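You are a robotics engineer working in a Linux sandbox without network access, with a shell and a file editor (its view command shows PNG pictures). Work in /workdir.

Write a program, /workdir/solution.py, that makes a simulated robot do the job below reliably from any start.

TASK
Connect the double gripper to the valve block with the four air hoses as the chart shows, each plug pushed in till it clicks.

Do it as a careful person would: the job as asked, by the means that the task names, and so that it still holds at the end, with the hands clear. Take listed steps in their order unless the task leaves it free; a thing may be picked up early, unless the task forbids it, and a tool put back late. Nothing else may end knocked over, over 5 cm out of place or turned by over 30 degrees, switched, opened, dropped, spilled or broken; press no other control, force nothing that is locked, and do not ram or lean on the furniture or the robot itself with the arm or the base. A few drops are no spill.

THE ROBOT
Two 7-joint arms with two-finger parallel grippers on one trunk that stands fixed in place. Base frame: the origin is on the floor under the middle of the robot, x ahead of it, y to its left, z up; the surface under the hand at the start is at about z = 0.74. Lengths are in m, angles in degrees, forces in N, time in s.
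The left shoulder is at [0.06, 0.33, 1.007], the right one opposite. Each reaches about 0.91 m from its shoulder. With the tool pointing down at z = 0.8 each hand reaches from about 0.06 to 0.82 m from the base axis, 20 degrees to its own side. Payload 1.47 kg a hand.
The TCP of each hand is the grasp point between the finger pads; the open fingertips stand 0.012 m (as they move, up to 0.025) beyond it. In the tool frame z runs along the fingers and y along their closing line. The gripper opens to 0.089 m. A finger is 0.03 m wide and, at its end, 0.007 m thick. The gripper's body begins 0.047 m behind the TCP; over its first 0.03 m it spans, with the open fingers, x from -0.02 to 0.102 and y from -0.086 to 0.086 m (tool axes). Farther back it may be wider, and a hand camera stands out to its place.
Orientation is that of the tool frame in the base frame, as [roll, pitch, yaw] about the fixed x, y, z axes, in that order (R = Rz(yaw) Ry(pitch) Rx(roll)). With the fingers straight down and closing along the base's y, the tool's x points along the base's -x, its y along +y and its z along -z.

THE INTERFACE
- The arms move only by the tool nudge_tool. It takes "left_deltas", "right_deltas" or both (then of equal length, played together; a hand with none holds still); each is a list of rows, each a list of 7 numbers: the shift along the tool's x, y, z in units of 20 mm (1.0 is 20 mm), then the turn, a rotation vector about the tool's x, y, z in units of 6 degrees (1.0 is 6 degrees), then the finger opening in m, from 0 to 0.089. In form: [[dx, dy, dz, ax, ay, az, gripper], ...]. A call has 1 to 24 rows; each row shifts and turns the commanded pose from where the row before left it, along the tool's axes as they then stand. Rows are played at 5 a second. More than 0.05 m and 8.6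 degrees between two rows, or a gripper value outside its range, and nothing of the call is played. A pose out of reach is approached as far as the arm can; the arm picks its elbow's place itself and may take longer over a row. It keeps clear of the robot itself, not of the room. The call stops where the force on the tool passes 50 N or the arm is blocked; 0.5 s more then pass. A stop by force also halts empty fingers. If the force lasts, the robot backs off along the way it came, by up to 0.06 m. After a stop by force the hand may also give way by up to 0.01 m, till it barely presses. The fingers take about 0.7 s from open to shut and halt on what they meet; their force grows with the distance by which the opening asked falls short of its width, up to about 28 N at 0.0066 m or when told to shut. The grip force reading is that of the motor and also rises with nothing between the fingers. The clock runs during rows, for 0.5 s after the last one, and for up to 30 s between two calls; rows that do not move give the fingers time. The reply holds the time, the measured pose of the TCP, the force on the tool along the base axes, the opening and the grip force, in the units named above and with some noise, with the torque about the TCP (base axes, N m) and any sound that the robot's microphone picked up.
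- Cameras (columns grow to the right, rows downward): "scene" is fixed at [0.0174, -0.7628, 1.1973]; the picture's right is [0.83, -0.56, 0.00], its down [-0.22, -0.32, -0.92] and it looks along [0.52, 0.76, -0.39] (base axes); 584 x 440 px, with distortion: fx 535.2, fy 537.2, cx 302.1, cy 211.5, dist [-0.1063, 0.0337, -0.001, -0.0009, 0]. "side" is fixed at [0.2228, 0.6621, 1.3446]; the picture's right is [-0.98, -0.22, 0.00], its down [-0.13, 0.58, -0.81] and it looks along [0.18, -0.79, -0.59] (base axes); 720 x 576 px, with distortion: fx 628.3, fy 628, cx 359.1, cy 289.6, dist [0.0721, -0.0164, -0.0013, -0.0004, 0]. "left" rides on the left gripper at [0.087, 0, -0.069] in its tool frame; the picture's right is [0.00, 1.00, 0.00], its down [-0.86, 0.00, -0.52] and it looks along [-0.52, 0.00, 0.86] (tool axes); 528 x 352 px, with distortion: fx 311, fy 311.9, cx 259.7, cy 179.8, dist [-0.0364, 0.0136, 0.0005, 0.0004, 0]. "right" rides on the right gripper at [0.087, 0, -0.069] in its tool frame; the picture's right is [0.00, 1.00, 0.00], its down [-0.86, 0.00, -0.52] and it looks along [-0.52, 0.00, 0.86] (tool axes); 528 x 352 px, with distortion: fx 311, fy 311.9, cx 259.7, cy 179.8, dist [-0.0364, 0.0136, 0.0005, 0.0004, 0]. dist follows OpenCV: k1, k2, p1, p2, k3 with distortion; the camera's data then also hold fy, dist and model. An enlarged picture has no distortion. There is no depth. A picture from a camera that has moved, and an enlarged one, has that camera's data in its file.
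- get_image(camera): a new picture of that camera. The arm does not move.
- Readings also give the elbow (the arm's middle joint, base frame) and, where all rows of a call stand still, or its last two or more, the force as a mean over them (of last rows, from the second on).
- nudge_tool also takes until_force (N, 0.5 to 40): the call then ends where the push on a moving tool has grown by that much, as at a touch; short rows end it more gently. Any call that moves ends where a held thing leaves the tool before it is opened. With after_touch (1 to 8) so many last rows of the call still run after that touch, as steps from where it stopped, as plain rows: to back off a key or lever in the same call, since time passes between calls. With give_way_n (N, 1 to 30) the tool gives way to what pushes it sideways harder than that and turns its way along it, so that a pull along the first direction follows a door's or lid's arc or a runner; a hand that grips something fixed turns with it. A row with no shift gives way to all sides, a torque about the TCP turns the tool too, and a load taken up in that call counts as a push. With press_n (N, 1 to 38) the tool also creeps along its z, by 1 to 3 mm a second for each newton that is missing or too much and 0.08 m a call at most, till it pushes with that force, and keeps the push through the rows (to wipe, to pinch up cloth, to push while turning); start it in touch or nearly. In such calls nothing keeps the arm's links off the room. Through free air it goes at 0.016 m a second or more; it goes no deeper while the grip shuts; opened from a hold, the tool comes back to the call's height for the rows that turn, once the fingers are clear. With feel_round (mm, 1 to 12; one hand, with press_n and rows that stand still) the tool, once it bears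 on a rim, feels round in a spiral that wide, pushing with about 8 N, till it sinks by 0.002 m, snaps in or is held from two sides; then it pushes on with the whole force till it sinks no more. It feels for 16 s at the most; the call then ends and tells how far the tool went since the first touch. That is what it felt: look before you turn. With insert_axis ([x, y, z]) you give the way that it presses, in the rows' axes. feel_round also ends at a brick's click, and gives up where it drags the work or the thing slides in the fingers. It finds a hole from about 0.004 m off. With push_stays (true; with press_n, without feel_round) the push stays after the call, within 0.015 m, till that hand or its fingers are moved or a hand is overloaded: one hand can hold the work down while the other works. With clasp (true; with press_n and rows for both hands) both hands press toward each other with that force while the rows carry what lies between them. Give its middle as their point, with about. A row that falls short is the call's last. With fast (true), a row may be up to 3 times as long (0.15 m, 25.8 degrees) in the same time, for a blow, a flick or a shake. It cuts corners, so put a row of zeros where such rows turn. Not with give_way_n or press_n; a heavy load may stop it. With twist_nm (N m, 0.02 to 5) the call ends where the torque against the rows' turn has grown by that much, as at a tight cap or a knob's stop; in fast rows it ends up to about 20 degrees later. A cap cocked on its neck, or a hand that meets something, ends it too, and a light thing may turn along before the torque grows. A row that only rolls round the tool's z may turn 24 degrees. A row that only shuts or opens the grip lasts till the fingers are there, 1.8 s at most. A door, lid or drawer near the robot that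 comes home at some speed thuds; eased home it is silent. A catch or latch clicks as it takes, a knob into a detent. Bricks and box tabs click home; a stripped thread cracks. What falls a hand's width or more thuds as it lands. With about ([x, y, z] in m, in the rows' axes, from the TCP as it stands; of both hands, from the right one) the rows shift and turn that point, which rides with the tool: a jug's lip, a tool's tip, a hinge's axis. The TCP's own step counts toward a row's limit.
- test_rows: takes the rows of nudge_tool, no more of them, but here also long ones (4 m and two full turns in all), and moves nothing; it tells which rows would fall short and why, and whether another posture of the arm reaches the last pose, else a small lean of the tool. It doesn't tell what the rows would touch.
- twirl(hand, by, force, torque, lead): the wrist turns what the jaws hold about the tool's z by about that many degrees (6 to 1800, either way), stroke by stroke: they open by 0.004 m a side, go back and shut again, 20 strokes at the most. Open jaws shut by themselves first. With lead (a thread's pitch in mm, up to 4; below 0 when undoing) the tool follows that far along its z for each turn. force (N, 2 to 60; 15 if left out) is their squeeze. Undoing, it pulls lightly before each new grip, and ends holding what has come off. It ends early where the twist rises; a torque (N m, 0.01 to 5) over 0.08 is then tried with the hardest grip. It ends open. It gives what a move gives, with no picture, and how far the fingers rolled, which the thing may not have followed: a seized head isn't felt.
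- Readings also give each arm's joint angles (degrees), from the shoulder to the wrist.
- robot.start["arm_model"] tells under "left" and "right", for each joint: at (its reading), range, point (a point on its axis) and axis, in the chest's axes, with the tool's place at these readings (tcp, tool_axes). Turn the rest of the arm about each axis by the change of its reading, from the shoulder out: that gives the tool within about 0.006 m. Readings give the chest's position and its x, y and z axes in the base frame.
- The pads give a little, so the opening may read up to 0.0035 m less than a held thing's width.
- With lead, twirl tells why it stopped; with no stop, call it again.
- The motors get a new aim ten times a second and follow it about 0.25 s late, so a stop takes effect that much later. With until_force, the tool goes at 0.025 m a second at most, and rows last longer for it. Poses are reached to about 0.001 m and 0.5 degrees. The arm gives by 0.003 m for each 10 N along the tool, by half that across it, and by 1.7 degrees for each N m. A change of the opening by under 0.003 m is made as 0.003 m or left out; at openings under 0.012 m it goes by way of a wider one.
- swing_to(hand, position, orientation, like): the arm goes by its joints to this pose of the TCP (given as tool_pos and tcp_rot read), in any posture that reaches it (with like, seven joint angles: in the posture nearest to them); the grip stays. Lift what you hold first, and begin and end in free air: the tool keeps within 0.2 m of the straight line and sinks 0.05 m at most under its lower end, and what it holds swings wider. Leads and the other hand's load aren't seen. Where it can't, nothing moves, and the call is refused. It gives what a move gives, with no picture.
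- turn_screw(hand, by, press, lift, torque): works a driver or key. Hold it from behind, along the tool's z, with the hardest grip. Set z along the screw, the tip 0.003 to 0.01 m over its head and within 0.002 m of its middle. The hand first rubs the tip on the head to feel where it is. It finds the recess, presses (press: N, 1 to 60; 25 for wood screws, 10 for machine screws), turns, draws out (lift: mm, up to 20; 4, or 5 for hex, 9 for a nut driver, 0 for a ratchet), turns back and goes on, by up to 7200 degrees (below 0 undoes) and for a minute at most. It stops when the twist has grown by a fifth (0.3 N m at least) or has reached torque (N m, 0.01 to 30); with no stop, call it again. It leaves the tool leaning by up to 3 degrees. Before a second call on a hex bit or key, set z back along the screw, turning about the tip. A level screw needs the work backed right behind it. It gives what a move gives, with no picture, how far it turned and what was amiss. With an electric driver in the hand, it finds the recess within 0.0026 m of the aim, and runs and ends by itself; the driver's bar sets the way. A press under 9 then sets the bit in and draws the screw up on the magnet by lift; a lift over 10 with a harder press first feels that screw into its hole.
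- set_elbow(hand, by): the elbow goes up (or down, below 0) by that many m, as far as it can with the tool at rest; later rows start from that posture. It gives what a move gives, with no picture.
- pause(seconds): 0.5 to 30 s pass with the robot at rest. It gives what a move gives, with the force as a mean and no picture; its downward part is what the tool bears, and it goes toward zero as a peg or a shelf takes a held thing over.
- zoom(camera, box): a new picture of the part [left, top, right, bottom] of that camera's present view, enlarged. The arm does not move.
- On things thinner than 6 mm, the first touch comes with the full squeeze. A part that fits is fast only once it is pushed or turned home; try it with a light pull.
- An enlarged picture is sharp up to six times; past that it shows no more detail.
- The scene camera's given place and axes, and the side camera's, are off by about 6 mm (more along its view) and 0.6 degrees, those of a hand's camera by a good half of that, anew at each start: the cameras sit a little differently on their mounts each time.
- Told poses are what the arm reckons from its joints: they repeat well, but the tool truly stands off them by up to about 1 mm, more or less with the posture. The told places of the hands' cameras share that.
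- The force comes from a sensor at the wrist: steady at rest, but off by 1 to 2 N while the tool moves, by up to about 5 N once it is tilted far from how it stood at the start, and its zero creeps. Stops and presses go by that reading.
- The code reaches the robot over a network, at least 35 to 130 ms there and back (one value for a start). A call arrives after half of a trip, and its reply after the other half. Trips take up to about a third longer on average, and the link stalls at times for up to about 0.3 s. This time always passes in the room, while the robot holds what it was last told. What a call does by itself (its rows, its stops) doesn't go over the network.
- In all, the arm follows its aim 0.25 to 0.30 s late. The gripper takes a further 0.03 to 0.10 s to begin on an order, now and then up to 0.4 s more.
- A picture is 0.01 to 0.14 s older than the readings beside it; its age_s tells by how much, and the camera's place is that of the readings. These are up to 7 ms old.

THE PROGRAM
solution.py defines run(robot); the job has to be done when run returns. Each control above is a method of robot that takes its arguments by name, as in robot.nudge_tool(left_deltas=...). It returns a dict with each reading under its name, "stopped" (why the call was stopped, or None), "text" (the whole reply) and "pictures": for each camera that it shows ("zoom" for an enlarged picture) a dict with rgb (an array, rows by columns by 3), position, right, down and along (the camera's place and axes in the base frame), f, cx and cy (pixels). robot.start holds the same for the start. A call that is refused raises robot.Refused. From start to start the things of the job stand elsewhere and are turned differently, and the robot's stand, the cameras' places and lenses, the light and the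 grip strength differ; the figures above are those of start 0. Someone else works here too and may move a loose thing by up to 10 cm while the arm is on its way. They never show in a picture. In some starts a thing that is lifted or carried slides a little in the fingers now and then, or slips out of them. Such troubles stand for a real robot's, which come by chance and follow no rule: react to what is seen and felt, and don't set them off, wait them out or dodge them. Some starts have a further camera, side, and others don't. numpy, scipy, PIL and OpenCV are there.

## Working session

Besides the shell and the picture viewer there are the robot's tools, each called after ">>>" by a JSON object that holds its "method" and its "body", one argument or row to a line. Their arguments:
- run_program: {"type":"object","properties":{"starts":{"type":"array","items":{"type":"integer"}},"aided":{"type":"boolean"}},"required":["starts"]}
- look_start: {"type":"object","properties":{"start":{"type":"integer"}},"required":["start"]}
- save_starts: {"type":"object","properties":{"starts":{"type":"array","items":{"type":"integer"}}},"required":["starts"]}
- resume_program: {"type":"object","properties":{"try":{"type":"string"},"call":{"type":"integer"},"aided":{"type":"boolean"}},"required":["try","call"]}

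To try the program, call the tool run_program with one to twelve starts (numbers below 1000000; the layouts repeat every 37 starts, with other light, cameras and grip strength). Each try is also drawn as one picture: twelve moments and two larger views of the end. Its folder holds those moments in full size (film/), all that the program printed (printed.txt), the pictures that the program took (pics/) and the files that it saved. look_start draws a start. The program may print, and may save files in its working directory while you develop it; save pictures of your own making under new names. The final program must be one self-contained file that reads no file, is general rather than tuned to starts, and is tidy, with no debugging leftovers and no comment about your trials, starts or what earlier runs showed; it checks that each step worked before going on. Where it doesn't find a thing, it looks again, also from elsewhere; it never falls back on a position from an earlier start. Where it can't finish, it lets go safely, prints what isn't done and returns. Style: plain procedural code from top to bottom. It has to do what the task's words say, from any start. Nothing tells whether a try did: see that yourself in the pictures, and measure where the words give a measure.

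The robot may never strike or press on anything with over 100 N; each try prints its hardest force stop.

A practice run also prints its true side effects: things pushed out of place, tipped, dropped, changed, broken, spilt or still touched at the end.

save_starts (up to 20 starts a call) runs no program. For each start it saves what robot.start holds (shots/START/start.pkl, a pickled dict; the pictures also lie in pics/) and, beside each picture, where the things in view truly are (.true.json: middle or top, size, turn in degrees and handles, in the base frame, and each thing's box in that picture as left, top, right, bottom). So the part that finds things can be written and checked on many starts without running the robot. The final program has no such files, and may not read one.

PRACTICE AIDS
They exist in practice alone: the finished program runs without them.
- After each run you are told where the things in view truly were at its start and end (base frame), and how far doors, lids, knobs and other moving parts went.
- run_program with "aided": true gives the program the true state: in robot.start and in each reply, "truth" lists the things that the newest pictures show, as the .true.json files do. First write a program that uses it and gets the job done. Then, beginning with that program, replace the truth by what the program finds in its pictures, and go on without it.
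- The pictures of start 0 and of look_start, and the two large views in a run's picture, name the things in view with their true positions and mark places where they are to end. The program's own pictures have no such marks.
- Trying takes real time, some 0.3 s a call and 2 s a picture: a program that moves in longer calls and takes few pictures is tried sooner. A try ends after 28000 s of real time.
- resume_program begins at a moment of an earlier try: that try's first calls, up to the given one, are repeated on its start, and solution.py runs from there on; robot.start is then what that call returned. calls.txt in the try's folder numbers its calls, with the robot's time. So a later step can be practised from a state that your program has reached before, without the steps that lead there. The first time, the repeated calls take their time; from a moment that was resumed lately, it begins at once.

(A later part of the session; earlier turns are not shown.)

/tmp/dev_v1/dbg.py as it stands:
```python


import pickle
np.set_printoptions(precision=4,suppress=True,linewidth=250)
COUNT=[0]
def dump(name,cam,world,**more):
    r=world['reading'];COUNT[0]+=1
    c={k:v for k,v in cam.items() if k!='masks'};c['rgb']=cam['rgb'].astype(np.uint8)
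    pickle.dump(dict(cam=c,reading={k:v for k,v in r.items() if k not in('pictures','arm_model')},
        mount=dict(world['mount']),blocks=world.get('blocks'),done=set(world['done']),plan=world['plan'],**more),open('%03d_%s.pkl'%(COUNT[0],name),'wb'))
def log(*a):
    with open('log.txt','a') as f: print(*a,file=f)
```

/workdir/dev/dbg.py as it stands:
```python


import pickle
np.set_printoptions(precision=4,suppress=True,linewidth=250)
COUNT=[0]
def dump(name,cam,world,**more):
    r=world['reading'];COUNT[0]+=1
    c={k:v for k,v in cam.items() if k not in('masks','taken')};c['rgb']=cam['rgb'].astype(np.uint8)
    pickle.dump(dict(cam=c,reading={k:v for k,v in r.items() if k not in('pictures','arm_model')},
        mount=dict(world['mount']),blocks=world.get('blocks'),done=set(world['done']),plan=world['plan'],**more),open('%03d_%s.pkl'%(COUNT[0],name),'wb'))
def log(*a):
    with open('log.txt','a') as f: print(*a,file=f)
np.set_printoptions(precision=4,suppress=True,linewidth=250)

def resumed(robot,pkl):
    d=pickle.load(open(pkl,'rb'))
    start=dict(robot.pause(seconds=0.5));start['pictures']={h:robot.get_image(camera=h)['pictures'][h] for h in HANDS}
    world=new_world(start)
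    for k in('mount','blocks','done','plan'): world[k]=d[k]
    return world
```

```bash
cd /workdir; ls dev; cat dev/build.sh; wc -l dev/p*.py dev/dbg.py; cat dev/p1_head.py dev/p2_cam.py dev/p3_ports.py dev/p4_move.py
```

```text
ba0.py
base.py
build.sh
cam.py
dbg.py
e1.py
e10.py
e11.py
e2.py
e3.py
e4.py
e5.py
e6.py
e7.py
e8.py
e9.py
kin.py
lay.py
off.py
p1_head.py
p2_cam.py
p3_ports.py
p4_move.py
p5_chart.py
p6_plugs.py
p7_plan.py
p8_job.py
sub.py
sum.py
t1.py
t2.py
t3.py
t4.py
t5.py
t6.py
t7.py
t8.py
t9.py
vw.py
cd /workdir && cat dev/p[0-9]_*.py dev/dbg.py $* > solution.py && python3 -c "import solution" && wc -l solution.py
   59 dev/p1_head.py
   72 dev/p2_cam.py
   88 dev/p3_ports.py
  124 dev/p4_move.py
   75 dev/p5_chart.py
  122 dev/p6_plugs.py
  165 dev/p7_plan.py
  313 dev/p8_job.py
   20 dev/dbg.py
 1038 total
"""Connect the double gripper to the valve block with four air hoses, as the chart shows."""
import itertools

import cv2
import numpy as np
from scipy.optimize import least_squares
from scipy.spatial.transform import Rotation

HANDS = ("left", "right")
SIDE = {"left": 1.0, "right": -1.0}
COLOURS = ("blue", "red", "green", "black")
UP = np.array([0.0, 0.0, 1.0])

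# The parts, in metres. Along a plug, 0 is its middle and the stem points to the positive side.
TABLE_Z = 0.74
PORT_HEIGHT = 0.045
PORT_PITCH = 0.04
RING_RADIUS = 0.0073
PLUG_RADIUS = 0.0076
PLUG_TIP = 0.0225
PLUG_FRONT = 0.009
PLUG_SHOULDER = -0.0133
PLUG_BACK = -0.0152
PLUG_TAIL = -0.0224
STEM_RADIUS = 0.0029
HOSE_LENGTH = 0.456
LYING_Z = TABLE_Z + PLUG_RADIUS
# A block's base plate, body and top parts, from the table under the middle of its ports (x into it, y to the left).
BLOCK_BOXES = np.array([[[0.0, -0.1, 0.0], [0.09, 0.1, 0.009]],
                        [[0.0, -0.084, 0.0], [0.09, 0.084, 0.076]],
                        [[0.01, -0.084, 0.0], [0.09, 0.1, 0.055]],
                        [[0.014, -0.08, 0.0], [0.09, 0.08, 0.135]]])

# The robot, in tool axes.
CAMERA_PLACE = np.array([0.087, 0.0, -0.069])
CAMERA_ALONG = np.array([-0.518, 0.0, 0.855])
FINGER_REACH = 0.025
JAW_WIDE = 0.089
JAW_CLEAR = 0.026
GRIP_BEHIND = 0.011
GRIP_ABOVE = 0.0194
SHOULDER = np.array([0.06, 0.33])
ARM_REACH = 0.71
ARM_FOLD = 0.235
WRIST_LENGTH = 0.24
NEAR = 0.033
CARRY_Z = 0.855
HOVER_Z = 0.91
SWING_Z = 1.0
# The left half of the hand as boxes: a finger from its inner face, and the parts that keep their place.
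FINGER_BOXES = np.array([[[-0.015, 0.0, 0.008], [0.015, 0.007, 0.025]],
                         [[-0.015, 0.0, -0.012], [0.015, 0.014, 0.008]],
                         [[-0.015, 0.0, -0.03], [0.015, 0.027, -0.016]]])
HAND_BOXES = np.array([[[-0.013, 0.0, -0.07], [0.013, 0.066, -0.04]],
                       [[-0.025, 0.0, -0.075], [0.025, 0.06, -0.052]],
                       [[-0.037, 0.0, -0.14], [0.037, 0.06, -0.075]],
                       [[-0.065, 0.0, -0.14], [-0.03, 0.035, -0.075]],
                       [[0.03, 0.0, -0.14], [0.104, 0.02, -0.05]]])
HOME_JOINTS = [-65.0, 55.0, 85.0, 110.0, -55.0, 85.0, -140.0]


# ---------------------------------------------------------------- geometry and cameras

def turn(axis, degrees):
    return Rotation.from_euler(axis, degrees, degrees=True).as_matrix()


def heading(yaw):
    return np.array([np.cos(np.radians(yaw)), np.sin(np.radians(yaw)), 0.0])


def wrap(degrees):
    return (degrees + 180.0) % 360.0 - 180.0


def unit(vectors):
    return vectors / np.maximum(np.linalg.norm(vectors, axis=-1, keepdims=True), 1e-12)


def downward(yaw=0.0, tilt=0.0, lean=0.0):
    """Tool axes with the fingers down and the camera looking toward yaw."""
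    return turn("z", yaw) @ turn("x", lean) @ turn("y", -tilt) @ np.diag([-1.0, 1.0, -1.0])


def camera_of(picture):
    u, _, vt = np.linalg.svd(np.array([picture["right"], picture["down"], picture["along"]], float))
    return {"rgb": np.asarray(picture["rgb"], np.float32), "told": (np.array(picture["position"], float), u @ vt),
            "pos": np.array(picture["position"], float), "axes": u @ vt,
            "f": np.array([picture["f"], picture.get("fy", picture["f"])], float),
            "c": np.array([picture["cx"], picture["cy"]], float),
            "dist": np.array(picture.get("dist", np.zeros(5)), float)}


def mounted(cam, mount):
    """The camera moved from its told place by a shift and a turn in its own axes."""
    pos, axes = cam["told"]
    return dict(cam, pos=pos + mount[:3] @ axes, axes=Rotation.from_rotvec(mount[3:]).as_matrix() @ axes)


def project(cam, points):
    local = (np.asarray(points) - cam["pos"]) @ cam["axes"].T
    depth = np.maximum(local[..., 2], 1e-3)
    x, y = np.clip(local[..., 0] / depth, -2, 2), np.clip(local[..., 1] / depth, -2, 2)
    k1, k2, p1, p2, k3 = cam["dist"]
    r2 = x * x + y * y
    radial = 1 + r2 * (k1 + r2 * (k2 + r2 * k3))
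    u = x * radial + 2 * p1 * x * y + p2 * (r2 + 2 * x * x)
    v = y * radial + 2 * p2 * x * y + p1 * (r2 + 2 * y * y)
    return np.stack([u, v], -1) * cam["f"] + cam["c"]


def onto_plane(cam, pixels, point, normal=UP):
    matrix = np.array([[cam["f"][0], 0, cam["c"][0]], [0, cam["f"][1], cam["c"][1]], [0, 0, 1]])
    flat = cv2.undistortPoints(np.array(pixels, float).reshape(-1, 1, 2), matrix, cam["dist"]).reshape(-1, 2)
    rays = np.c_[flat, np.ones(len(flat))] @ cam["axes"]
    return cam["pos"] + rays * ((point - cam["pos"]) @ normal / (rays @ normal))[:, None]


def sample(image, pixels, outside=0.0):
    """Bilinear values of an image at any array of pixels."""
    flat = np.asarray(pixels, np.float32).reshape(-1, 2)
    padded = np.zeros((-(-len(flat) // 1024) * 1024, 2), np.float32)
    padded[:len(flat)] = flat
    values = cv2.remap(np.asarray(image, np.float32), padded.reshape(-1, 1024, 2), None, cv2.INTER_LINEAR,
                       borderValue=outside)
    return values.reshape(len(padded), -1)[:len(flat)].reshape(pixels.shape[:-1] + image.shape[2:])


def grid(first, second):
    """All pairs of two lists of values, as an array of rows (second) by columns (first) by 2."""
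    return np.stack(np.meshgrid(first, second), -1)


# ---------------------------------------------------------------- ports

def blueness(cam):
    rgb = cam["rgb"]
    return (rgb[..., 2] - rgb[..., 0]) / (rgb[..., 2] + rgb[..., 0] + 20.0)


def port_places(block):
    """A block is [x, y, z, yaw] of the middle of its row of ports; the ports run from left to right."""
    return block[:3] + np.outer([1.5, 0.5, -0.5, -1.5], heading(block[3] + 90) * PORT_PITCH)


def find_port_rows(cam, near=None):
    """Rows of four blue rings on an upright face, anywhere or near a given block, the clearest first."""
    blue = blueness(cam)
    step = 0.002
    floor = grid(np.arange(0.3, 0.9, step), np.arange(-0.55, 0.55, step))
    centres = np.dstack([floor, np.full(floor.shape[:2], TABLE_Z + PORT_HEIGHT)])
    spokes = [np.array([0, np.cos(a), np.sin(a)]) for a in np.radians(np.arange(0, 360, 45))]
    ring = np.array([sample(blue, project(cam, centres + RING_RADIUS * s)) for s in spokes])
    around = np.array([sample(blue, project(cam, centres + 1.8 * RING_RADIUS * s)) for s in spokes])
    bore = sample(blue, project(cam, centres))
    likeness = np.sort(ring, 0)[:4].mean(0) - 0.5 * (np.sort(around, 0)[3:].mean(0) + bore)
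    likeness = cv2.dilate(likeness.astype(np.float32), np.ones((3, 3)))
    cells = grid(np.arange(floor.shape[1]), np.arange(floor.shape[0]))
    best, yaws = np.full(likeness.shape, -1.0), np.zeros(likeness.shape)
    for yaw in np.arange(-36, 37, 2.0):
        shifts = port_places(np.array([0, 0, 0, yaw]))[:, :2] / step
        four = np.array([sample(likeness, cells + shift) for shift in shifts])
        score = 0.5 * (four.mean(0) + four.min(0))
        yaws[score > best] = yaw
        best = np.maximum(best, score)
    best = cv2.GaussianBlur(best, (0, 0), 1.0)
    if near is not None:
        best[np.linalg.norm(centres - near[:3], axis=-1) > 0.09] = -1
    rows = []
    for _ in range(2):
        cell = np.unravel_index(np.argmax(best), best.shape)
        rows.append((best[cell], np.r_[centres[cell], yaws[cell]]))
        best[np.linalg.norm(centres - centres[cell], axis=-1) < 0.17] = -1
    return rows


def ring_centre(cam, place, yaw):
    """The pixel of the port ring that lies near this place, or None if it is not seen whole."""
    blue, across = blueness(cam), heading(yaw + 90)
    step = 0.0004
    flat = grid(np.arange(-0.03, 0.0301, step), np.arange(-0.03, 0.0301, step))
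    radius = np.linalg.norm(flat, axis=-1)
    face = sample(blue, project(cam, place + flat[..., :1] * across + flat[..., 1:] * UP))
    pattern = (np.abs(radius - RING_RADIUS) < 0.0017)[45:-45, 45:-45].astype(np.float32)
    _, likeness, _, corner = cv2.minMaxLoc(cv2.matchTemplate(face, pattern, cv2.TM_CCOEFF_NORMED))
    if likeness < 0.6:
        return None
    centre = flat[corner[1] + 30, corner[0] + 30]
    angles = np.radians(np.arange(0, 360, 10))
    spokes, radii = np.c_[np.cos(angles), np.sin(angles)], np.arange(0.004, 0.0112, 0.0001)
    for _ in range(3):
        spots = centre + radii[:, None, None] * spokes
        weight = sample(blue, project(cam, place + spots[..., :1] * across + spots[..., 1:] * UP))
        height = weight.max(0) - np.median(weight[-1])
        if height.min() < 0.5 * np.median(height):
            return None
        weight = np.clip(weight - weight.max(0) + 0.6 * height, 0, None)
        centre = centre + 2 * (radii @ weight / weight.sum(0)) @ spokes / len(spokes)
    return project(cam, place + centre[0] * across + centre[1] * UP)


def fit_block(views, mount, block, mount_known=False):
    """The camera's mount and the block's place that best explain the rings seen, and how many rings agree."""
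    mount_play = np.full(6, 1e-6) if mount_known else np.array([0.004, 0.004, 0.01, 0.008, 0.008, 0.008])
    usual_mount, height_play = (mount, 0.01) if mount_known else (np.zeros(6), 0.0005)
    for _ in range(2):
        seen = [(cam, port, ring_centre(mounted(cam, mount), place, block[3]))
                for cam in views for port, place in enumerate(port_places(block))]
        seen = [item for item in seen if item[2] is not None]

        def errors(x):
            places = port_places(x[6:])
            misses = [project(mounted(cam, x[:6]), places[port]) - pixel for cam, port, pixel in seen]
            return np.r_[np.ravel(misses) / 0.4, (x[:6] - usual_mount) / mount_play,
                         (x[8] - TABLE_Z - PORT_HEIGHT) / height_play]

        fit = least_squares(errors, np.r_[mount, block], x_scale=[0.001] * 9 + [0.1], loss="soft_l1", f_scale=2.0)
        mount, block = fit.x[:6], fit.x[6:]
    return mount, block, int(np.sum(np.abs(fit.fun[:-7]).reshape(-1, 2).max(1) < 3))


# ---------------------------------------------------------------- moving and looking
# A pose is [x, y, z, yaw, tilt, lean]: the TCP and the angles of downward().

def axes_of(pose):
    return downward(*pose[3:])


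def tool_pose(world, hand):
    reading = world["reading"]
    axes = Rotation.from_euler("xyz", reading[hand + "_tcp_rot"], degrees=True).as_matrix()
    yaw, lean, pitch = Rotation.from_matrix(axes @ downward()).as_euler("ZXY", degrees=True)
    middle = SIDE[hand] * 130.0
    return np.r_[reading[hand + "_tool_pos"], middle + wrap(yaw - middle), -pitch, lean]


def note(world, reading):
    world["reading"] = reading
    world["heard"] += [line[6:].strip() for line in reading["text"].splitlines() if line.startswith("heard:")]
    return reading


def rows_between(poses, jaw):
    rows = []
    for before, after in zip(poses, poses[1:]):
        axes = axes_of(before)
        twist = Rotation.from_matrix(axes.T @ axes_of(after)).as_rotvec(degrees=True)
        rows.append([*map(float, axes.T @ (after[:3] - before[:3]) / 0.02), *map(float, twist / 6), float(jaw)])
    return rows


def arrived(world, hand, pose):
    miss = tool_pose(world, hand) - pose
    return np.linalg.norm(miss[:3]) < 0.008 and np.abs(miss[3:]).max() < 5.0


def move(robot, world, paths, step=0.04, rest=1, **options):
    """Lead each hand through its list of poses, all in step. True if they got there."""
    tracks = {hand: [tool_pose(world, hand)] for hand in paths}
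    for leg in range(max(len(path) for path in paths.values())):
        spans = {hand: path[min(leg, len(path) - 1)] - tracks[hand][-1] for hand, path in paths.items()}
        count = int(np.ceil(max(max(np.linalg.norm(span[:3]) / step, np.abs(span[3:]).sum() / 8.0, 1.0)
                                for span in spans.values())))
        for hand, span in spans.items():
            tracks[hand] += [tracks[hand][-1] + span * (k + 1) / count for k in range(count)]
    for track in tracks.values():
        track += track[-1:] * rest
    for first in range(0, len(track) - 1, 24):
        parts = {hand: track[first:first + 25] for hand, track in tracks.items()}
        rows = {hand + "_deltas": rows_between(part, world["jaw"][hand]) for hand, part in parts.items()}
        stopped = note(world, robot.nudge_tool(**rows, **options))["stopped"]
        if stopped or not all(arrived(world, hand, part[-1]) for hand, part in parts.items()):
            log('!move', stopped, {h: tool_pose(world, h) - p[-1] for h, p in parts.items()}, [l[:200] for l in world["reading"]["text"].splitlines() if 'reach' in l or 'short' in l or 'block' in l])
            return False
    return True


def set_jaws(robot, world, openings):
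    world["jaw"].update(openings)
    note(world, robot.nudge_tool(**{hand + "_deltas": [[0.0] * 6 + [jaw]] * 3 for hand, jaw in openings.items()}))


def other(hand):
    return HANDS[1 - HANDS.index(hand)]


def parked(hand):
    return np.r_[0.33, SIDE[hand] * 0.46, 1.08, 0.0, 0.0, 0.0]


def aimed(target, distance, yaw, tilt):
    """The pose from which the hand's camera has the target in the middle of its picture."""
    return np.r_[target - downward(yaw, tilt) @ (CAMERA_PLACE + distance * CAMERA_ALONG), yaw, tilt, 0.0]


def look(robot, world, hand, target=None, reach=0.0):
    """A picture from a hand's camera; with a target, enlarged to show about that reach round it."""
    if target is None:
        return mounted(camera_of(robot.get_image(camera=hand)["pictures"][hand]), world["mount"][hand])
    pose, lens = tool_pose(world, hand), world["lens"][hand]
    axes = axes_of(pose)
    cam = mounted(dict(lens, told=(pose[:3] + axes @ lens["told"][0], lens["told"][1] @ axes.T)), world["mount"][hand])
    size = np.array(lens["rgb"].shape[1::-1], float)
    half = size / 2 * min(1.0, 2 * reach * cam["f"][1] / np.linalg.norm(target - cam["pos"]) / size[1])
    middle = np.clip(project(cam, target), half, size - half)
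    box = [int(round(value)) for value in (*(middle - half), *(middle + half))]
    return mounted(camera_of(robot.zoom(camera=hand, box=box)["pictures"]["zoom"]), world["mount"][hand])


def new_world(start):
    world = {"reading": start, "heard": [], "jaw": {hand: JAW_WIDE for hand in HANDS},
             "mount": {hand: np.zeros(6) for hand in HANDS}, "lens": {}, "blocks": {}, "plan": {},
             "views": {}, "done": set(), "misses": [], "mirages": []}
    for hand in HANDS:
        cam, pose = camera_of(start["pictures"][hand]), tool_pose(world, hand)
        world["lens"][hand] = dict(cam, told=((cam["pos"] - pose[:3]) @ axes_of(pose), cam["axes"] @ axes_of(pose)))
    return world


def swing_home(robot, world, hand, pose):
    """Lift an empty hand clear and swing it to a pose high over the table, with the elbow out and the wrist unwound."""
    here = tool_pose(world, hand)
    if here[2] < SWING_Z - 0.01:
        move(robot, world, {hand: [np.r_[here[:2], SWING_Z, here[3:]]]})
    if tool_pose(world, hand)[2] > SWING_Z - 0.03:
        angles = Rotation.from_matrix(axes_of(pose)).as_euler("xyz", degrees=True)
        try:
            note(world, robot.swing_to(hand=hand, position=[*map(float, pose[:3])],
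                                       orientation=[*map(float, angles)], like=HOME_JOINTS))
        except robot.Refused as e:
            log('!swing', e)
            pass
    return arrived(world, hand, pose) or move(robot, world, {hand: [pose]})


def go_alone(robot, world, hand, pose):
    """Bring an empty hand to a pose above the hoses, with the other hand out of its way. True if it got there."""
    idle = other(hand)
    if not arrived(world, idle, parked(idle)):
        swing_home(robot, world, idle, parked(idle))
    if move(robot, world, {hand: [pose]}):
        return True
    return swing_home(robot, world, hand, np.r_[pose[:2], 1.05, pose[3], 0, 0]) and move(robot, world, {hand: [pose]})
```

```bash
cd /workdir; cat dev/p5_chart.py dev/p6_plugs.py dev/p7_plan.py
```

```text
# ---------------------------------------------------------------- chart

def colour_strengths(rgb):
    """How clearly each value shows each hose colour, once the ground has been scaled to 1."""
    red, green, blue = np.moveaxis(rgb, -1, 0)
    top = rgb.max(-1)
    lead = {"blue": blue - (np.maximum(red, green) + red) / 2, "red": red - np.maximum(green, blue),
            "green": green - (red + blue) / 2}
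    strengths = {colour: np.clip(value / (top + 0.1), 0, 1) for colour, value in lead.items()}
    strengths["black"] = np.clip(1.0 - top - 2.0 * (top - rgb.min(-1)), 0, 1)
    return strengths


def lettering(patch):
    """The light writing on a dark label, cut out and brought to a common size and contrast."""
    grey = patch.mean(-1)
    low, high = np.percentile(grey, [20, 99.5])
    ink = np.clip((grey - low) / (high - low + 1e-6), 0, 1).astype(np.float32)
    count, parts, boxes, _ = cv2.connectedComponentsWithStats((ink > 0.45).astype(np.uint8))
    rim = np.unique(np.r_[parts[0], parts[-1], parts[:, 0], parts[:, -1]])
    rows, columns = np.nonzero(np.isin(parts, [k for k in range(1, count) if k not in rim and boxes[k, 4] > 30]))
    if not len(rows):
        return np.zeros(24 * 72)
    cut = cv2.resize(ink[rows.min():rows.max() + 1, columns.min():columns.max() + 1], (72, 24), interpolation=cv2.INTER_AREA)
    cut = cv2.GaussianBlur(cut, (0, 0), 1.0).ravel()
    return unit(cut - cut.mean())


def port_labels(cam, block):
    flat = grid(np.linspace(0.0178, -0.0178, 200), np.linspace(0.0276, 0.0146, 70))
    return [lettering(sample(cam["rgb"], project(cam, place + flat[..., :1] * heading(block[3] + 90) + flat[..., 1:] * UP)))
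            for place in port_places(block)]


def chart_rows(cam):
    """For each colour the writing at the two ends of its bar on the chart, or None if the chart is not seen whole."""
    rgb = cam["rgb"][::-1, ::-1].copy()
    paper = cv2.GaussianBlur(cv2.morphologyEx(cv2.GaussianBlur(rgb, (0, 0), 1.5), cv2.MORPH_CLOSE, np.ones((45, 45))), (0, 0), 9)
    strengths, bars = colour_strengths(rgb / paper), {}
    for colour in COLOURS[:3]:
        mask = cv2.morphologyEx((strengths[colour] > 0.6 * np.sort(strengths[colour], None)[-300]).astype(np.uint8), cv2.MORPH_OPEN, np.ones((3, 15)))
        count, parts, boxes, _ = cv2.connectedComponentsWithStats(mask)
        if count < 2:
            return None
        rows, columns = np.nonzero(parts == 1 + np.argmax(boxes[1:, 4]))
        ends = np.array([columns.min(), columns.max()])
        bars[colour] = np.c_[ends, np.polyval(np.polyfit(columns, rows, 1), ends)]
    choices = []
    for black in range(4):
        order = sorted(bars, key=lambda colour: bars[colour][:, 1].sum())
        order.insert(black, "black")
        plan = np.array([[end, order.index(colour)] for colour in bars for end in (0, 1)], float)
        matrix = cv2.findHomography(plan, np.vstack(list(bars.values())))[0]
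        if matrix is not None:
            bar = cv2.perspectiveTransform(grid(np.linspace(-0.3, 1.6, 60), [float(black)]), matrix)
            cells = cv2.perspectiveTransform(grid([-0.25, -0.05, 1.02], np.arange(4.0)), matrix)
            choices.append((sample(strengths["black"], bar)[0, 10:40].mean() + sample(strengths["black"], cells).mean(), order, matrix))
    if not choices:
        return None
    _, order, matrix = max(choices, key=lambda choice: choice[0])
    return {colour: [lettering(sample(rgb, cv2.perspectiveTransform(
        grid(np.linspace(*span), row + np.linspace(-0.6, 0.24, 70)), matrix))) for span in ((-0.3, 0.0, 90), (0.99, 1.66, 200))]
        for row, colour in enumerate(order)}


def match_chart(rows, labels):
    """For each colour its two ports, as (block, number), or None if the writing does not match clearly."""
    ports = [(hand, number) for hand in HANDS for number in range(4)]
    likeness = np.array([cell for colour in COLOURS for cell in rows[colour]]) @ np.array([labels[h][n] for h, n in ports]).T
    best = likeness.argmax(1)
    plan = {colour: dict(ports[k] for k in pair) for colour, pair in zip(COLOURS, best.reshape(4, 2))}
    clear = len(set(best)) == 8 and likeness.max(1).min() > 0.6 and all(len(ends) == 2 for ends in plan.values())
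    return plan if clear else None


# ---------------------------------------------------------------- plugs
# A plug's pose is [x, y, z, yaw, pitch]: its middle, where its stem points, and how much the stem rises.

def search(score, start, spread, count=3000):
    """The values within the spread round the start that score best; score gets many at once, and the round."""
    chance = np.random.default_rng(0)
    tried = start + spread * chance.uniform(-1, 1, (count, len(start)))
    for stage, shrink in enumerate((0.12, 0.08, 0.05, 0.03, 0.015, 0.008)):
        kept = tried[np.argsort(-score(tried, stage))[:60 // (stage + 1)]]
        near = np.repeat(kept, 900 // len(kept), 0)
        tried = np.clip(np.r_[kept, near + shrink * spread * chance.normal(size=near.shape)], start - spread, start + spread)
    scores = score(tried, stage)
    return tried[np.argmax(scores)], scores.max()


def placed(poses, points):
    """Points of the plug in the room, for each of many poses."""
    axes = Rotation.from_euler("ZY", poses[:, 3:5] * [1, -1], degrees=True).as_matrix()
    return poses[:, None, :3] + np.einsum("nij,kj->nki", axes, points)


def colour_masks(cam):
    """From 0 to 1 for each pixel: whether it shows each hose colour."""
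    rgb = cv2.GaussianBlur(cam["rgb"], (0, 0), 0.7) + 1.0
    light = rgb.mean(-1)
    ground = np.median(rgb[light >= np.median(light)], 0)
    bare = (np.ptp(rgb / ground, axis=-1) < 0.12) & (light > 0.6 * ground.mean())
    weight = cv2.GaussianBlur(bare.astype(np.float32), (0, 0), 20)[..., None]
    ground = (cv2.GaussianBlur(rgb * bare[..., None], (0, 0), 20) + 0.02 * ground) / (weight + 0.02)
    strengths = colour_strengths(rgb / ground)
    return {colour: np.clip((strengths[colour] - least) / 0.15, 0, 1)
            for colour, least in zip(COLOURS, (0.24, 0.22, 0.15, 0.35))}


def table_view(cam):
    """A picture with its colour masks, and with a mask of all that looks like a hose or a plug."""
    masks = colour_masks(cam)
    return dict(cam, masks=masks, taken=np.max(list(masks.values()), 0))


def plug_likeness(cam, mask, poses):
    """A body of the colour, clear of it at its sides and round its stem, with a hose of the colour behind it."""
    def shown(along, across, outside):
        flat = grid(along, across).reshape(-1, 2) / 1000
        pixels = project(cam, placed(poses, np.c_[flat, np.zeros(len(flat))]))
        return sample(mask, pixels, outside).reshape(len(poses), len(across), len(along))
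    body = shown([-14, -9, -3, 3, 8], [-6.5, -2, 2, 6.5], 0).mean((1, 2))
    hose = shown([-27, -31, -35], [-3, -1.5, 0, 1.5, 3], 0).max(1).mean(1)
    sides = shown([-12, -3, 6], [-15, -11, 11, 15], 1).mean((1, 2))
    ends = shown([14, 19, 27, 32], [-5, 0, 5], 1).mean((1, 2)) + shown([-21, -25], [-7, 7], 1).mean((1, 2)) / 2
    too_thick = shown([-29, -35], [-6, 6], 0).min(1).mean(1)
    return body * (0.5 + 0.5 * hose) - sides - 0.7 * ends - 0.6 * too_thick


def block_distance(blocks, points):
    """How far points lie outside the blocks and what stands on them; below 0 inside."""
    nearest = np.full(np.shape(points)[:-1], np.inf)
    for block in blocks.values():
        local = (points - np.r_[block[:2], TABLE_Z]) @ turn("z", block[3])
        for low, high in BLOCK_BOXES:
            beyond = np.maximum(low - local, local - high)
            nearest = np.minimum(nearest, np.linalg.norm(np.maximum(beyond, 0), axis=-1) + np.minimum(beyond.max(-1), 0))
    return nearest


def find_plugs(cam, blocks, middle, reach):
    """The plugs that lie on the table within reach of a place."""
    step = 0.0015
    floor = middle[:2] + grid(np.arange(-reach[0], reach[0], step), np.arange(-reach[1], reach[1], step))
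    floor = np.dstack([floor, np.full(floor.shape[:2], LYING_Z)])
    pixels, free = project(cam, floor), block_distance(blocks, floor) > 0.005
    found = []
    for colour, mask in cam["masks"].items():
        flat = sample(mask, pixels, 1)
        blob = (cv2.GaussianBlur(flat, (0, 0), 0.004 / step) - cv2.GaussianBlur(flat, (0, 0), 0.016 / step)) * free
        for spot in floor[(blob > 0.4) & (blob == cv2.dilate(blob, np.ones((15, 15))))]:
            pose, likeness = search(lambda poses, _: plug_likeness(cam, mask, poses), np.r_[spot, 0, 0],
                                    np.array([0.007, 0.007, 0, 200, 0]), 1500)
            if likeness > 0.5 and block_distance(blocks, pose[:3]) > 0.004:
                found.append({"likeness": likeness, "colour": colour, "pose": pose, "view": cam})
    return found


def plug_edges():
    """The edges of a plug that show from above and behind, as pairs of points."""
    def ring(along, radius, angles):
        angles = np.radians(angles)
        return np.c_[np.full(len(angles), along), radius * np.cos(angles), radius * np.sin(angles)]
    corners, wide = [22.5, 67.5, 112.5, 157.5], 1 / np.cos(np.pi / 8)
    front, shoulder = ring(PLUG_FRONT, PLUG_RADIUS * wide, corners), ring(PLUG_SHOULDER, PLUG_RADIUS * wide, corners)
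    back = ring(PLUG_BACK, 0.0065 * wide, corners)
    lines = [front, front, shoulder, back, ring(PLUG_TAIL, 0.0036, [35, 72, 108, 145]), ring(PLUG_TIP, STEM_RADIUS, [35, 72, 108, 145])]
    lines += [np.array(pair) for pair in zip(front[1:3], shoulder[1:3])]
    for side in (-1, 1):
        lines += [np.array([[PLUG_BACK, side * 0.006, -0.0032], [PLUG_BACK, side * 0.0048, -0.0044]]),
                  np.array([[PLUG_BACK - 0.002, side * 0.0042, 0], [PLUG_TAIL, side * 0.0036, 0]]),
                  np.array([[0.019, side * STEM_RADIUS, 0], [PLUG_TIP - 0.001, side * STEM_RADIUS, 0]])]
    return np.array([pair for line in lines for pair in zip(line, line[1:])])


def fit_plug(cam, guess, spread, count=3000):
    """The pose near a guess at which the plug's edges lie best on those of the picture, and how well (0 to 1)."""
    edges = plug_edges()
    points = (edges[:, :1] + np.linspace(0.12, 0.88, 4)[:, None] * (edges[:, 1:] - edges[:, :1])).reshape(-1, 3)
    scale = cam["f"][0] / np.linalg.norm(guess[:3] - cam["pos"])
    slopes = []
    for blur in (0.0005, 0.0004, 0.0003, 0.0002, 0.00015, 0.00015):
        sigma = max(0.8, blur * scale)
        soft = cv2.GaussianBlur(np.log(cam["rgb"] + 25.0), (0, 0), sigma)
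        slopes.append([cv2.Sobel(soft, cv2.CV_32F, *order) * sigma / 8 for order in ((1, 0), (0, 1))])

    def score(poses, stage):
        pixels = project(cam, placed(poses, points)).reshape(len(poses), len(edges), -1, 2)
        along = unit(pixels[:, :, -1] - pixels[:, :, 0])
        right, down = (sample(slope, pixels).mean(2) for slope in slopes[stage])
        contrast = np.linalg.norm(right * along[..., 1:] - down * along[..., :1], axis=-1)
        stray = np.linalg.norm(right * along[..., :1] + down * along[..., 1:], axis=-1)
        return (contrast / (contrast + stray + 0.05)).mean(1)

    return search(score, guess, spread, count)


# ---------------------------------------------------------------- choosing what to take, and how

def bench_middle(world):
    return (world["blocks"]["left"][:3] + world["blocks"]["right"][:3]) / 2


def seat(world, colour, side):
    """The pose of a plug that is home in its port."""
    block = world["blocks"][side]
    return np.r_[port_places(block)[world["plan"][colour][side]] - PLUG_FRONT * heading(block[3]), block[3], 0.0]


def box_points(boxes, spacing):
    """Points on the faces of boxes."""
    points = []
    for low, high in boxes:
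        lattice = np.array(list(itertools.product(*(np.linspace(a, b, int((b - a) / spacing) + 2) for a, b in zip(low, high)))))
        points.append(lattice[((lattice == low) | (lattice == high)).any(1)])
    return np.vstack(points)


def hand_points(jaw):
    half = np.vstack([box_points(FINGER_BOXES, 0.008) + [0, jaw / 2, 0], box_points(HAND_BOXES, 0.016)])
    return np.vstack([half, half * [1, -1, 1]])


def plug_distance(poses, points, stub=0.0):
    """How far points lie outside the nearest of these plugs, each with a stub of its hose."""
    nearest = np.full(len(points), np.inf)
    for pose in poses:
        along = (points - pose[:3]) @ heading(pose[3])
        aside = np.linalg.norm(points - pose[:3] - np.outer(along, heading(pose[3])), axis=1)
        body = np.maximum(aside - PLUG_RADIUS, np.maximum(along - PLUG_FRONT, PLUG_BACK - along))
        core = np.maximum(aside - 0.004, np.maximum(along - PLUG_TIP, PLUG_TAIL - stub - along))
        nearest = np.minimum(nearest, np.minimum(body, core))
    return nearest


def clearance(world, points):
    """The least distance of points from the blocks and from the plugs that are home."""
    seated = [seat(world, *end) for end in world["done"]]
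    return min(block_distance(world["blocks"], points).min(), plug_distance(seated, points, 0.035).min())


def in_reach(hand, pose):
    """Whether the wrist is neither too near the shoulder nor too far from it, with the tool down at the table."""
    wrist = pose[:3] - WRIST_LENGTH * axes_of(pose)[:, 2]
    return ARM_FOLD < np.linalg.norm(wrist[:2] - SHOULDER * [1, SIDE[hand]]) < ARM_REACH


def off_shoulder(hand, place):
    """The nearest x and y at which the upright tool leaves the arm room to fold."""
    offset = place[:2] - SHOULDER * [1, SIDE[hand]]
    return place[:2] + unit(offset) * max(0.0, ARM_FOLD - np.linalg.norm(offset))


def wrist_yaw(hand, yaw):
    """The same heading within the half turn and more that this wrist has to its own side, or None."""
    outward = (SIDE[hand] * yaw + 20.0) % 360.0 - 20.0
    return SIDE[hand] * outward if outward < 280.0 else None


def grasp_pose(plug, grasp):
    """The pose that straddles a plug as deeply as the table, or a hose beside the plug, allows."""
    yaw = wrist_yaw(grasp["hand"], plug[3]) or 0.0
    axes = downward(yaw, grasp["tilt"], grasp["lean"])
    corner = 0.015 * abs(axes[2, 0]) + (grasp["jaw"] / 2 + 0.007) * abs(axes[2, 1])
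    beyond = min(FINGER_REACH - GRIP_ABOVE, (plug[2] - TABLE_Z - grasp["floor"] - corner) / -axes[2, 2])
    place = plug[:3] - grasp["behind"] * heading(yaw) + (beyond - FINGER_REACH) * axes[:, 2]
    return np.r_[place, yaw, grasp["tilt"], grasp["lean"]]


def clutter(cam, pose, behind, jaw):
    """How much of the strips that the fingers come down on and sweep is taken by hoses or plugs."""
    strips = [grid(np.linspace(-0.016, 0.016, 9) - behind, side * np.linspace(0.0115, jaw / 2 + 0.009, 7)) for side in (1, -1)]
    flat = np.reshape(strips, (-1, 2))
    pixels = project(cam, placed(pose[None], np.c_[flat, np.full(len(flat), -0.004)])[0])
    return sample(cam["taken"], pixels).reshape(2, 7, 9).max(1).mean(1).max()


def best_grasp(world, plug):
    """The cheapest way to take a plug that keeps the hand off the blocks, or None."""
    options = []
    for hand, behind, (tilt, lean), jaw in itertools.product(
            HANDS, (GRIP_BEHIND, 0.019, 0.003, -0.006), [(0, 0), (12, 0), (24, 0), (-12, 0)] + [(0, a * s) for a in (8, 15, 22) for s in (1, -1)],
            (JAW_CLEAR, 0.021)):
        if wrist_yaw(hand, plug["pose"][3]) is None or (lean and jaw == JAW_CLEAR):
            continue
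        crowded = clutter(plug["view"], plug["pose"], behind, jaw)
        grasp = {"hand": hand, "behind": behind, "tilt": tilt, "lean": lean, "jaw": jaw,
                 "floor": 0.0005 if tilt or lean else 0.0062 if crowded > 0.25 else 0.002}
        grasp["cost"] = (4 * (hand != plug["side"]) + 2 * (behind != GRIP_BEHIND) + abs(tilt) / 12 + (lean / 12) ** 2
                         + 0.3 * (jaw != JAW_CLEAR) + crowded * (1.5 + abs(lean) / 6))
        options.append(grasp)
    best = None
    for grasp in sorted(options, key=lambda grasp: grasp["cost"]):
        if best and best["cost"] <= grasp["cost"]:
            break
        pose = grasp_pose(plug["pose"], grasp)
        points = pose[:3] + hand_points(grasp["jaw"]) @ axes_of(pose).T
        back = -NEAR * axes_of(pose)[:, 2]
        if in_reach(grasp["hand"], pose) and all(clearance(world, points + shift) > 0.003
                                                 for shift in (0.0, back / 2, back, back + 0.03 * UP)):
            grasp["cost"] += 5 * (plug_distance(plug["neighbours"], points).min() < 0.001)
            best = grasp if not best or grasp["cost"] < best["cost"] else best
    return best


def count_near(places, pose):
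    return sum(np.linalg.norm(pose[:2] - place[:2]) < 0.015 for place in places)


def in_port(colour, side, pose):
    """A plug that is to be taken out of its port."""
    grasp = {"hand": side, "behind": GRIP_BEHIND, "tilt": 0, "lean": 0, "jaw": JAW_CLEAR, "floor": 0.0}
    return {"colour": colour, "side": side, "pose": pose, "grasp": grasp, "far": None, "pull": False, "in_port": True}


def next_plug(world, plugs, setbacks):
    """The plug to take next. Those by the blocks come first, since connected hoses will hang over that place.

    An end that cannot be taken, or is not to be seen, is drawn clear by the other end of its hose.
    """
    middle = bench_middle(world)
    for plug in plugs:
        plug["neighbours"] = [another["pose"] for another in plugs if another is not plug]
        plug["grasp"] = best_grasp(world, plug)
        plug["stuck"] = not plug["grasp"] or count_near(world["misses"], plug["pose"]) >= 2
    for plug in plugs:
        plug["pull"] = (any(end["stuck"] for end in plugs if end["colour"] == plug["colour"] and end is not plug)
                        or (plug["far"] is None and setbacks >= 3))
        outside = max(0.0, abs(plug["pose"][1] - middle[1]) - 0.2)
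        plug["urge"] = (-10.0 * (middle[0] - plug["pose"][0]) - 25.0 * outside + 10.0 * plug["pull"]
                        - 3.0 * count_near(world["misses"], plug["pose"]) - 30.0 * (plug["far"] is None))
        if plug["grasp"]:
            plug["urge"] += 5.0 * bool(plug["grasp"]["lean"]) - plug["grasp"]["cost"]
    log('plugs', [(p["colour"], p["side"][0], int((middle[0] - p["pose"][0]) * 1000), int((p["pose"][1] - middle[1]) * 1000), int(wrap(p["pose"][3])), round(float(p["likeness"]), 2), p["grasp"] and round(float(p["grasp"]["cost"]), 1)) for p in plugs])
    for colour, side in sorted(world["done"]):
        ends = [plug for plug in plugs if plug["colour"] == colour]
        if setbacks % 5 == 4 and (colour, other(side)) not in world["done"] and all(end["stuck"] for end in ends):
            far = ends[0]["pose"] if ends else None
            return dict(in_port(colour, side, seat(world, colour, side)), far=far, pull=True)
    return max((plug for plug in plugs if plug["grasp"]), key=lambda plug: plug["urge"], default=None)


def free_spot(world, plug, hand):
    """The pose that lays a plug on a bare place near the hand, within its hose's reach and turned to its own side."""
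    middle, here, side = bench_middle(world), tool_pose(world, hand), SIDE[plug["side"]]
    far = middle if plug["far"] is None else plug["far"][:3]
    square = np.dstack([grid(*[np.linspace(-0.03, 0.03, 21)] * 2), np.zeros((21, 21))])
    spots = []
    for back, aside in itertools.product(np.arange(0.11, 0.271, 0.02), np.arange(-0.34, 0.341, 0.02)):
        place = np.r_[middle[0] - back, middle[1] + aside, LYING_Z]
        away = place - far
        yaw = side * 90 + np.clip(wrap(np.degrees(np.arctan2(away[1], away[0])) - side * 90), -60, 60)
        yaw = wrist_yaw(hand, yaw) or SIDE[hand] * 275.0
        pose = np.r_[place - GRIP_BEHIND * heading(yaw) + GRIP_ABOVE * UP, yaw, 0, 0]
        cam = world["views"]["left" if aside > 0 else "right"]
        cost = (np.linalg.norm(place[:2] - here[:2]) + 3 * sample(cam["taken"], project(cam, place + square), 1).mean()
                + 10 * max(0, np.linalg.norm(away) - HOSE_LENGTH)
                + 10 * (not in_reach(hand, pose) or not in_reach(plug["side"], pose)))
        spots.append((cost, pose))
    return min(spots, key=lambda spot: spot[0])[1]
```

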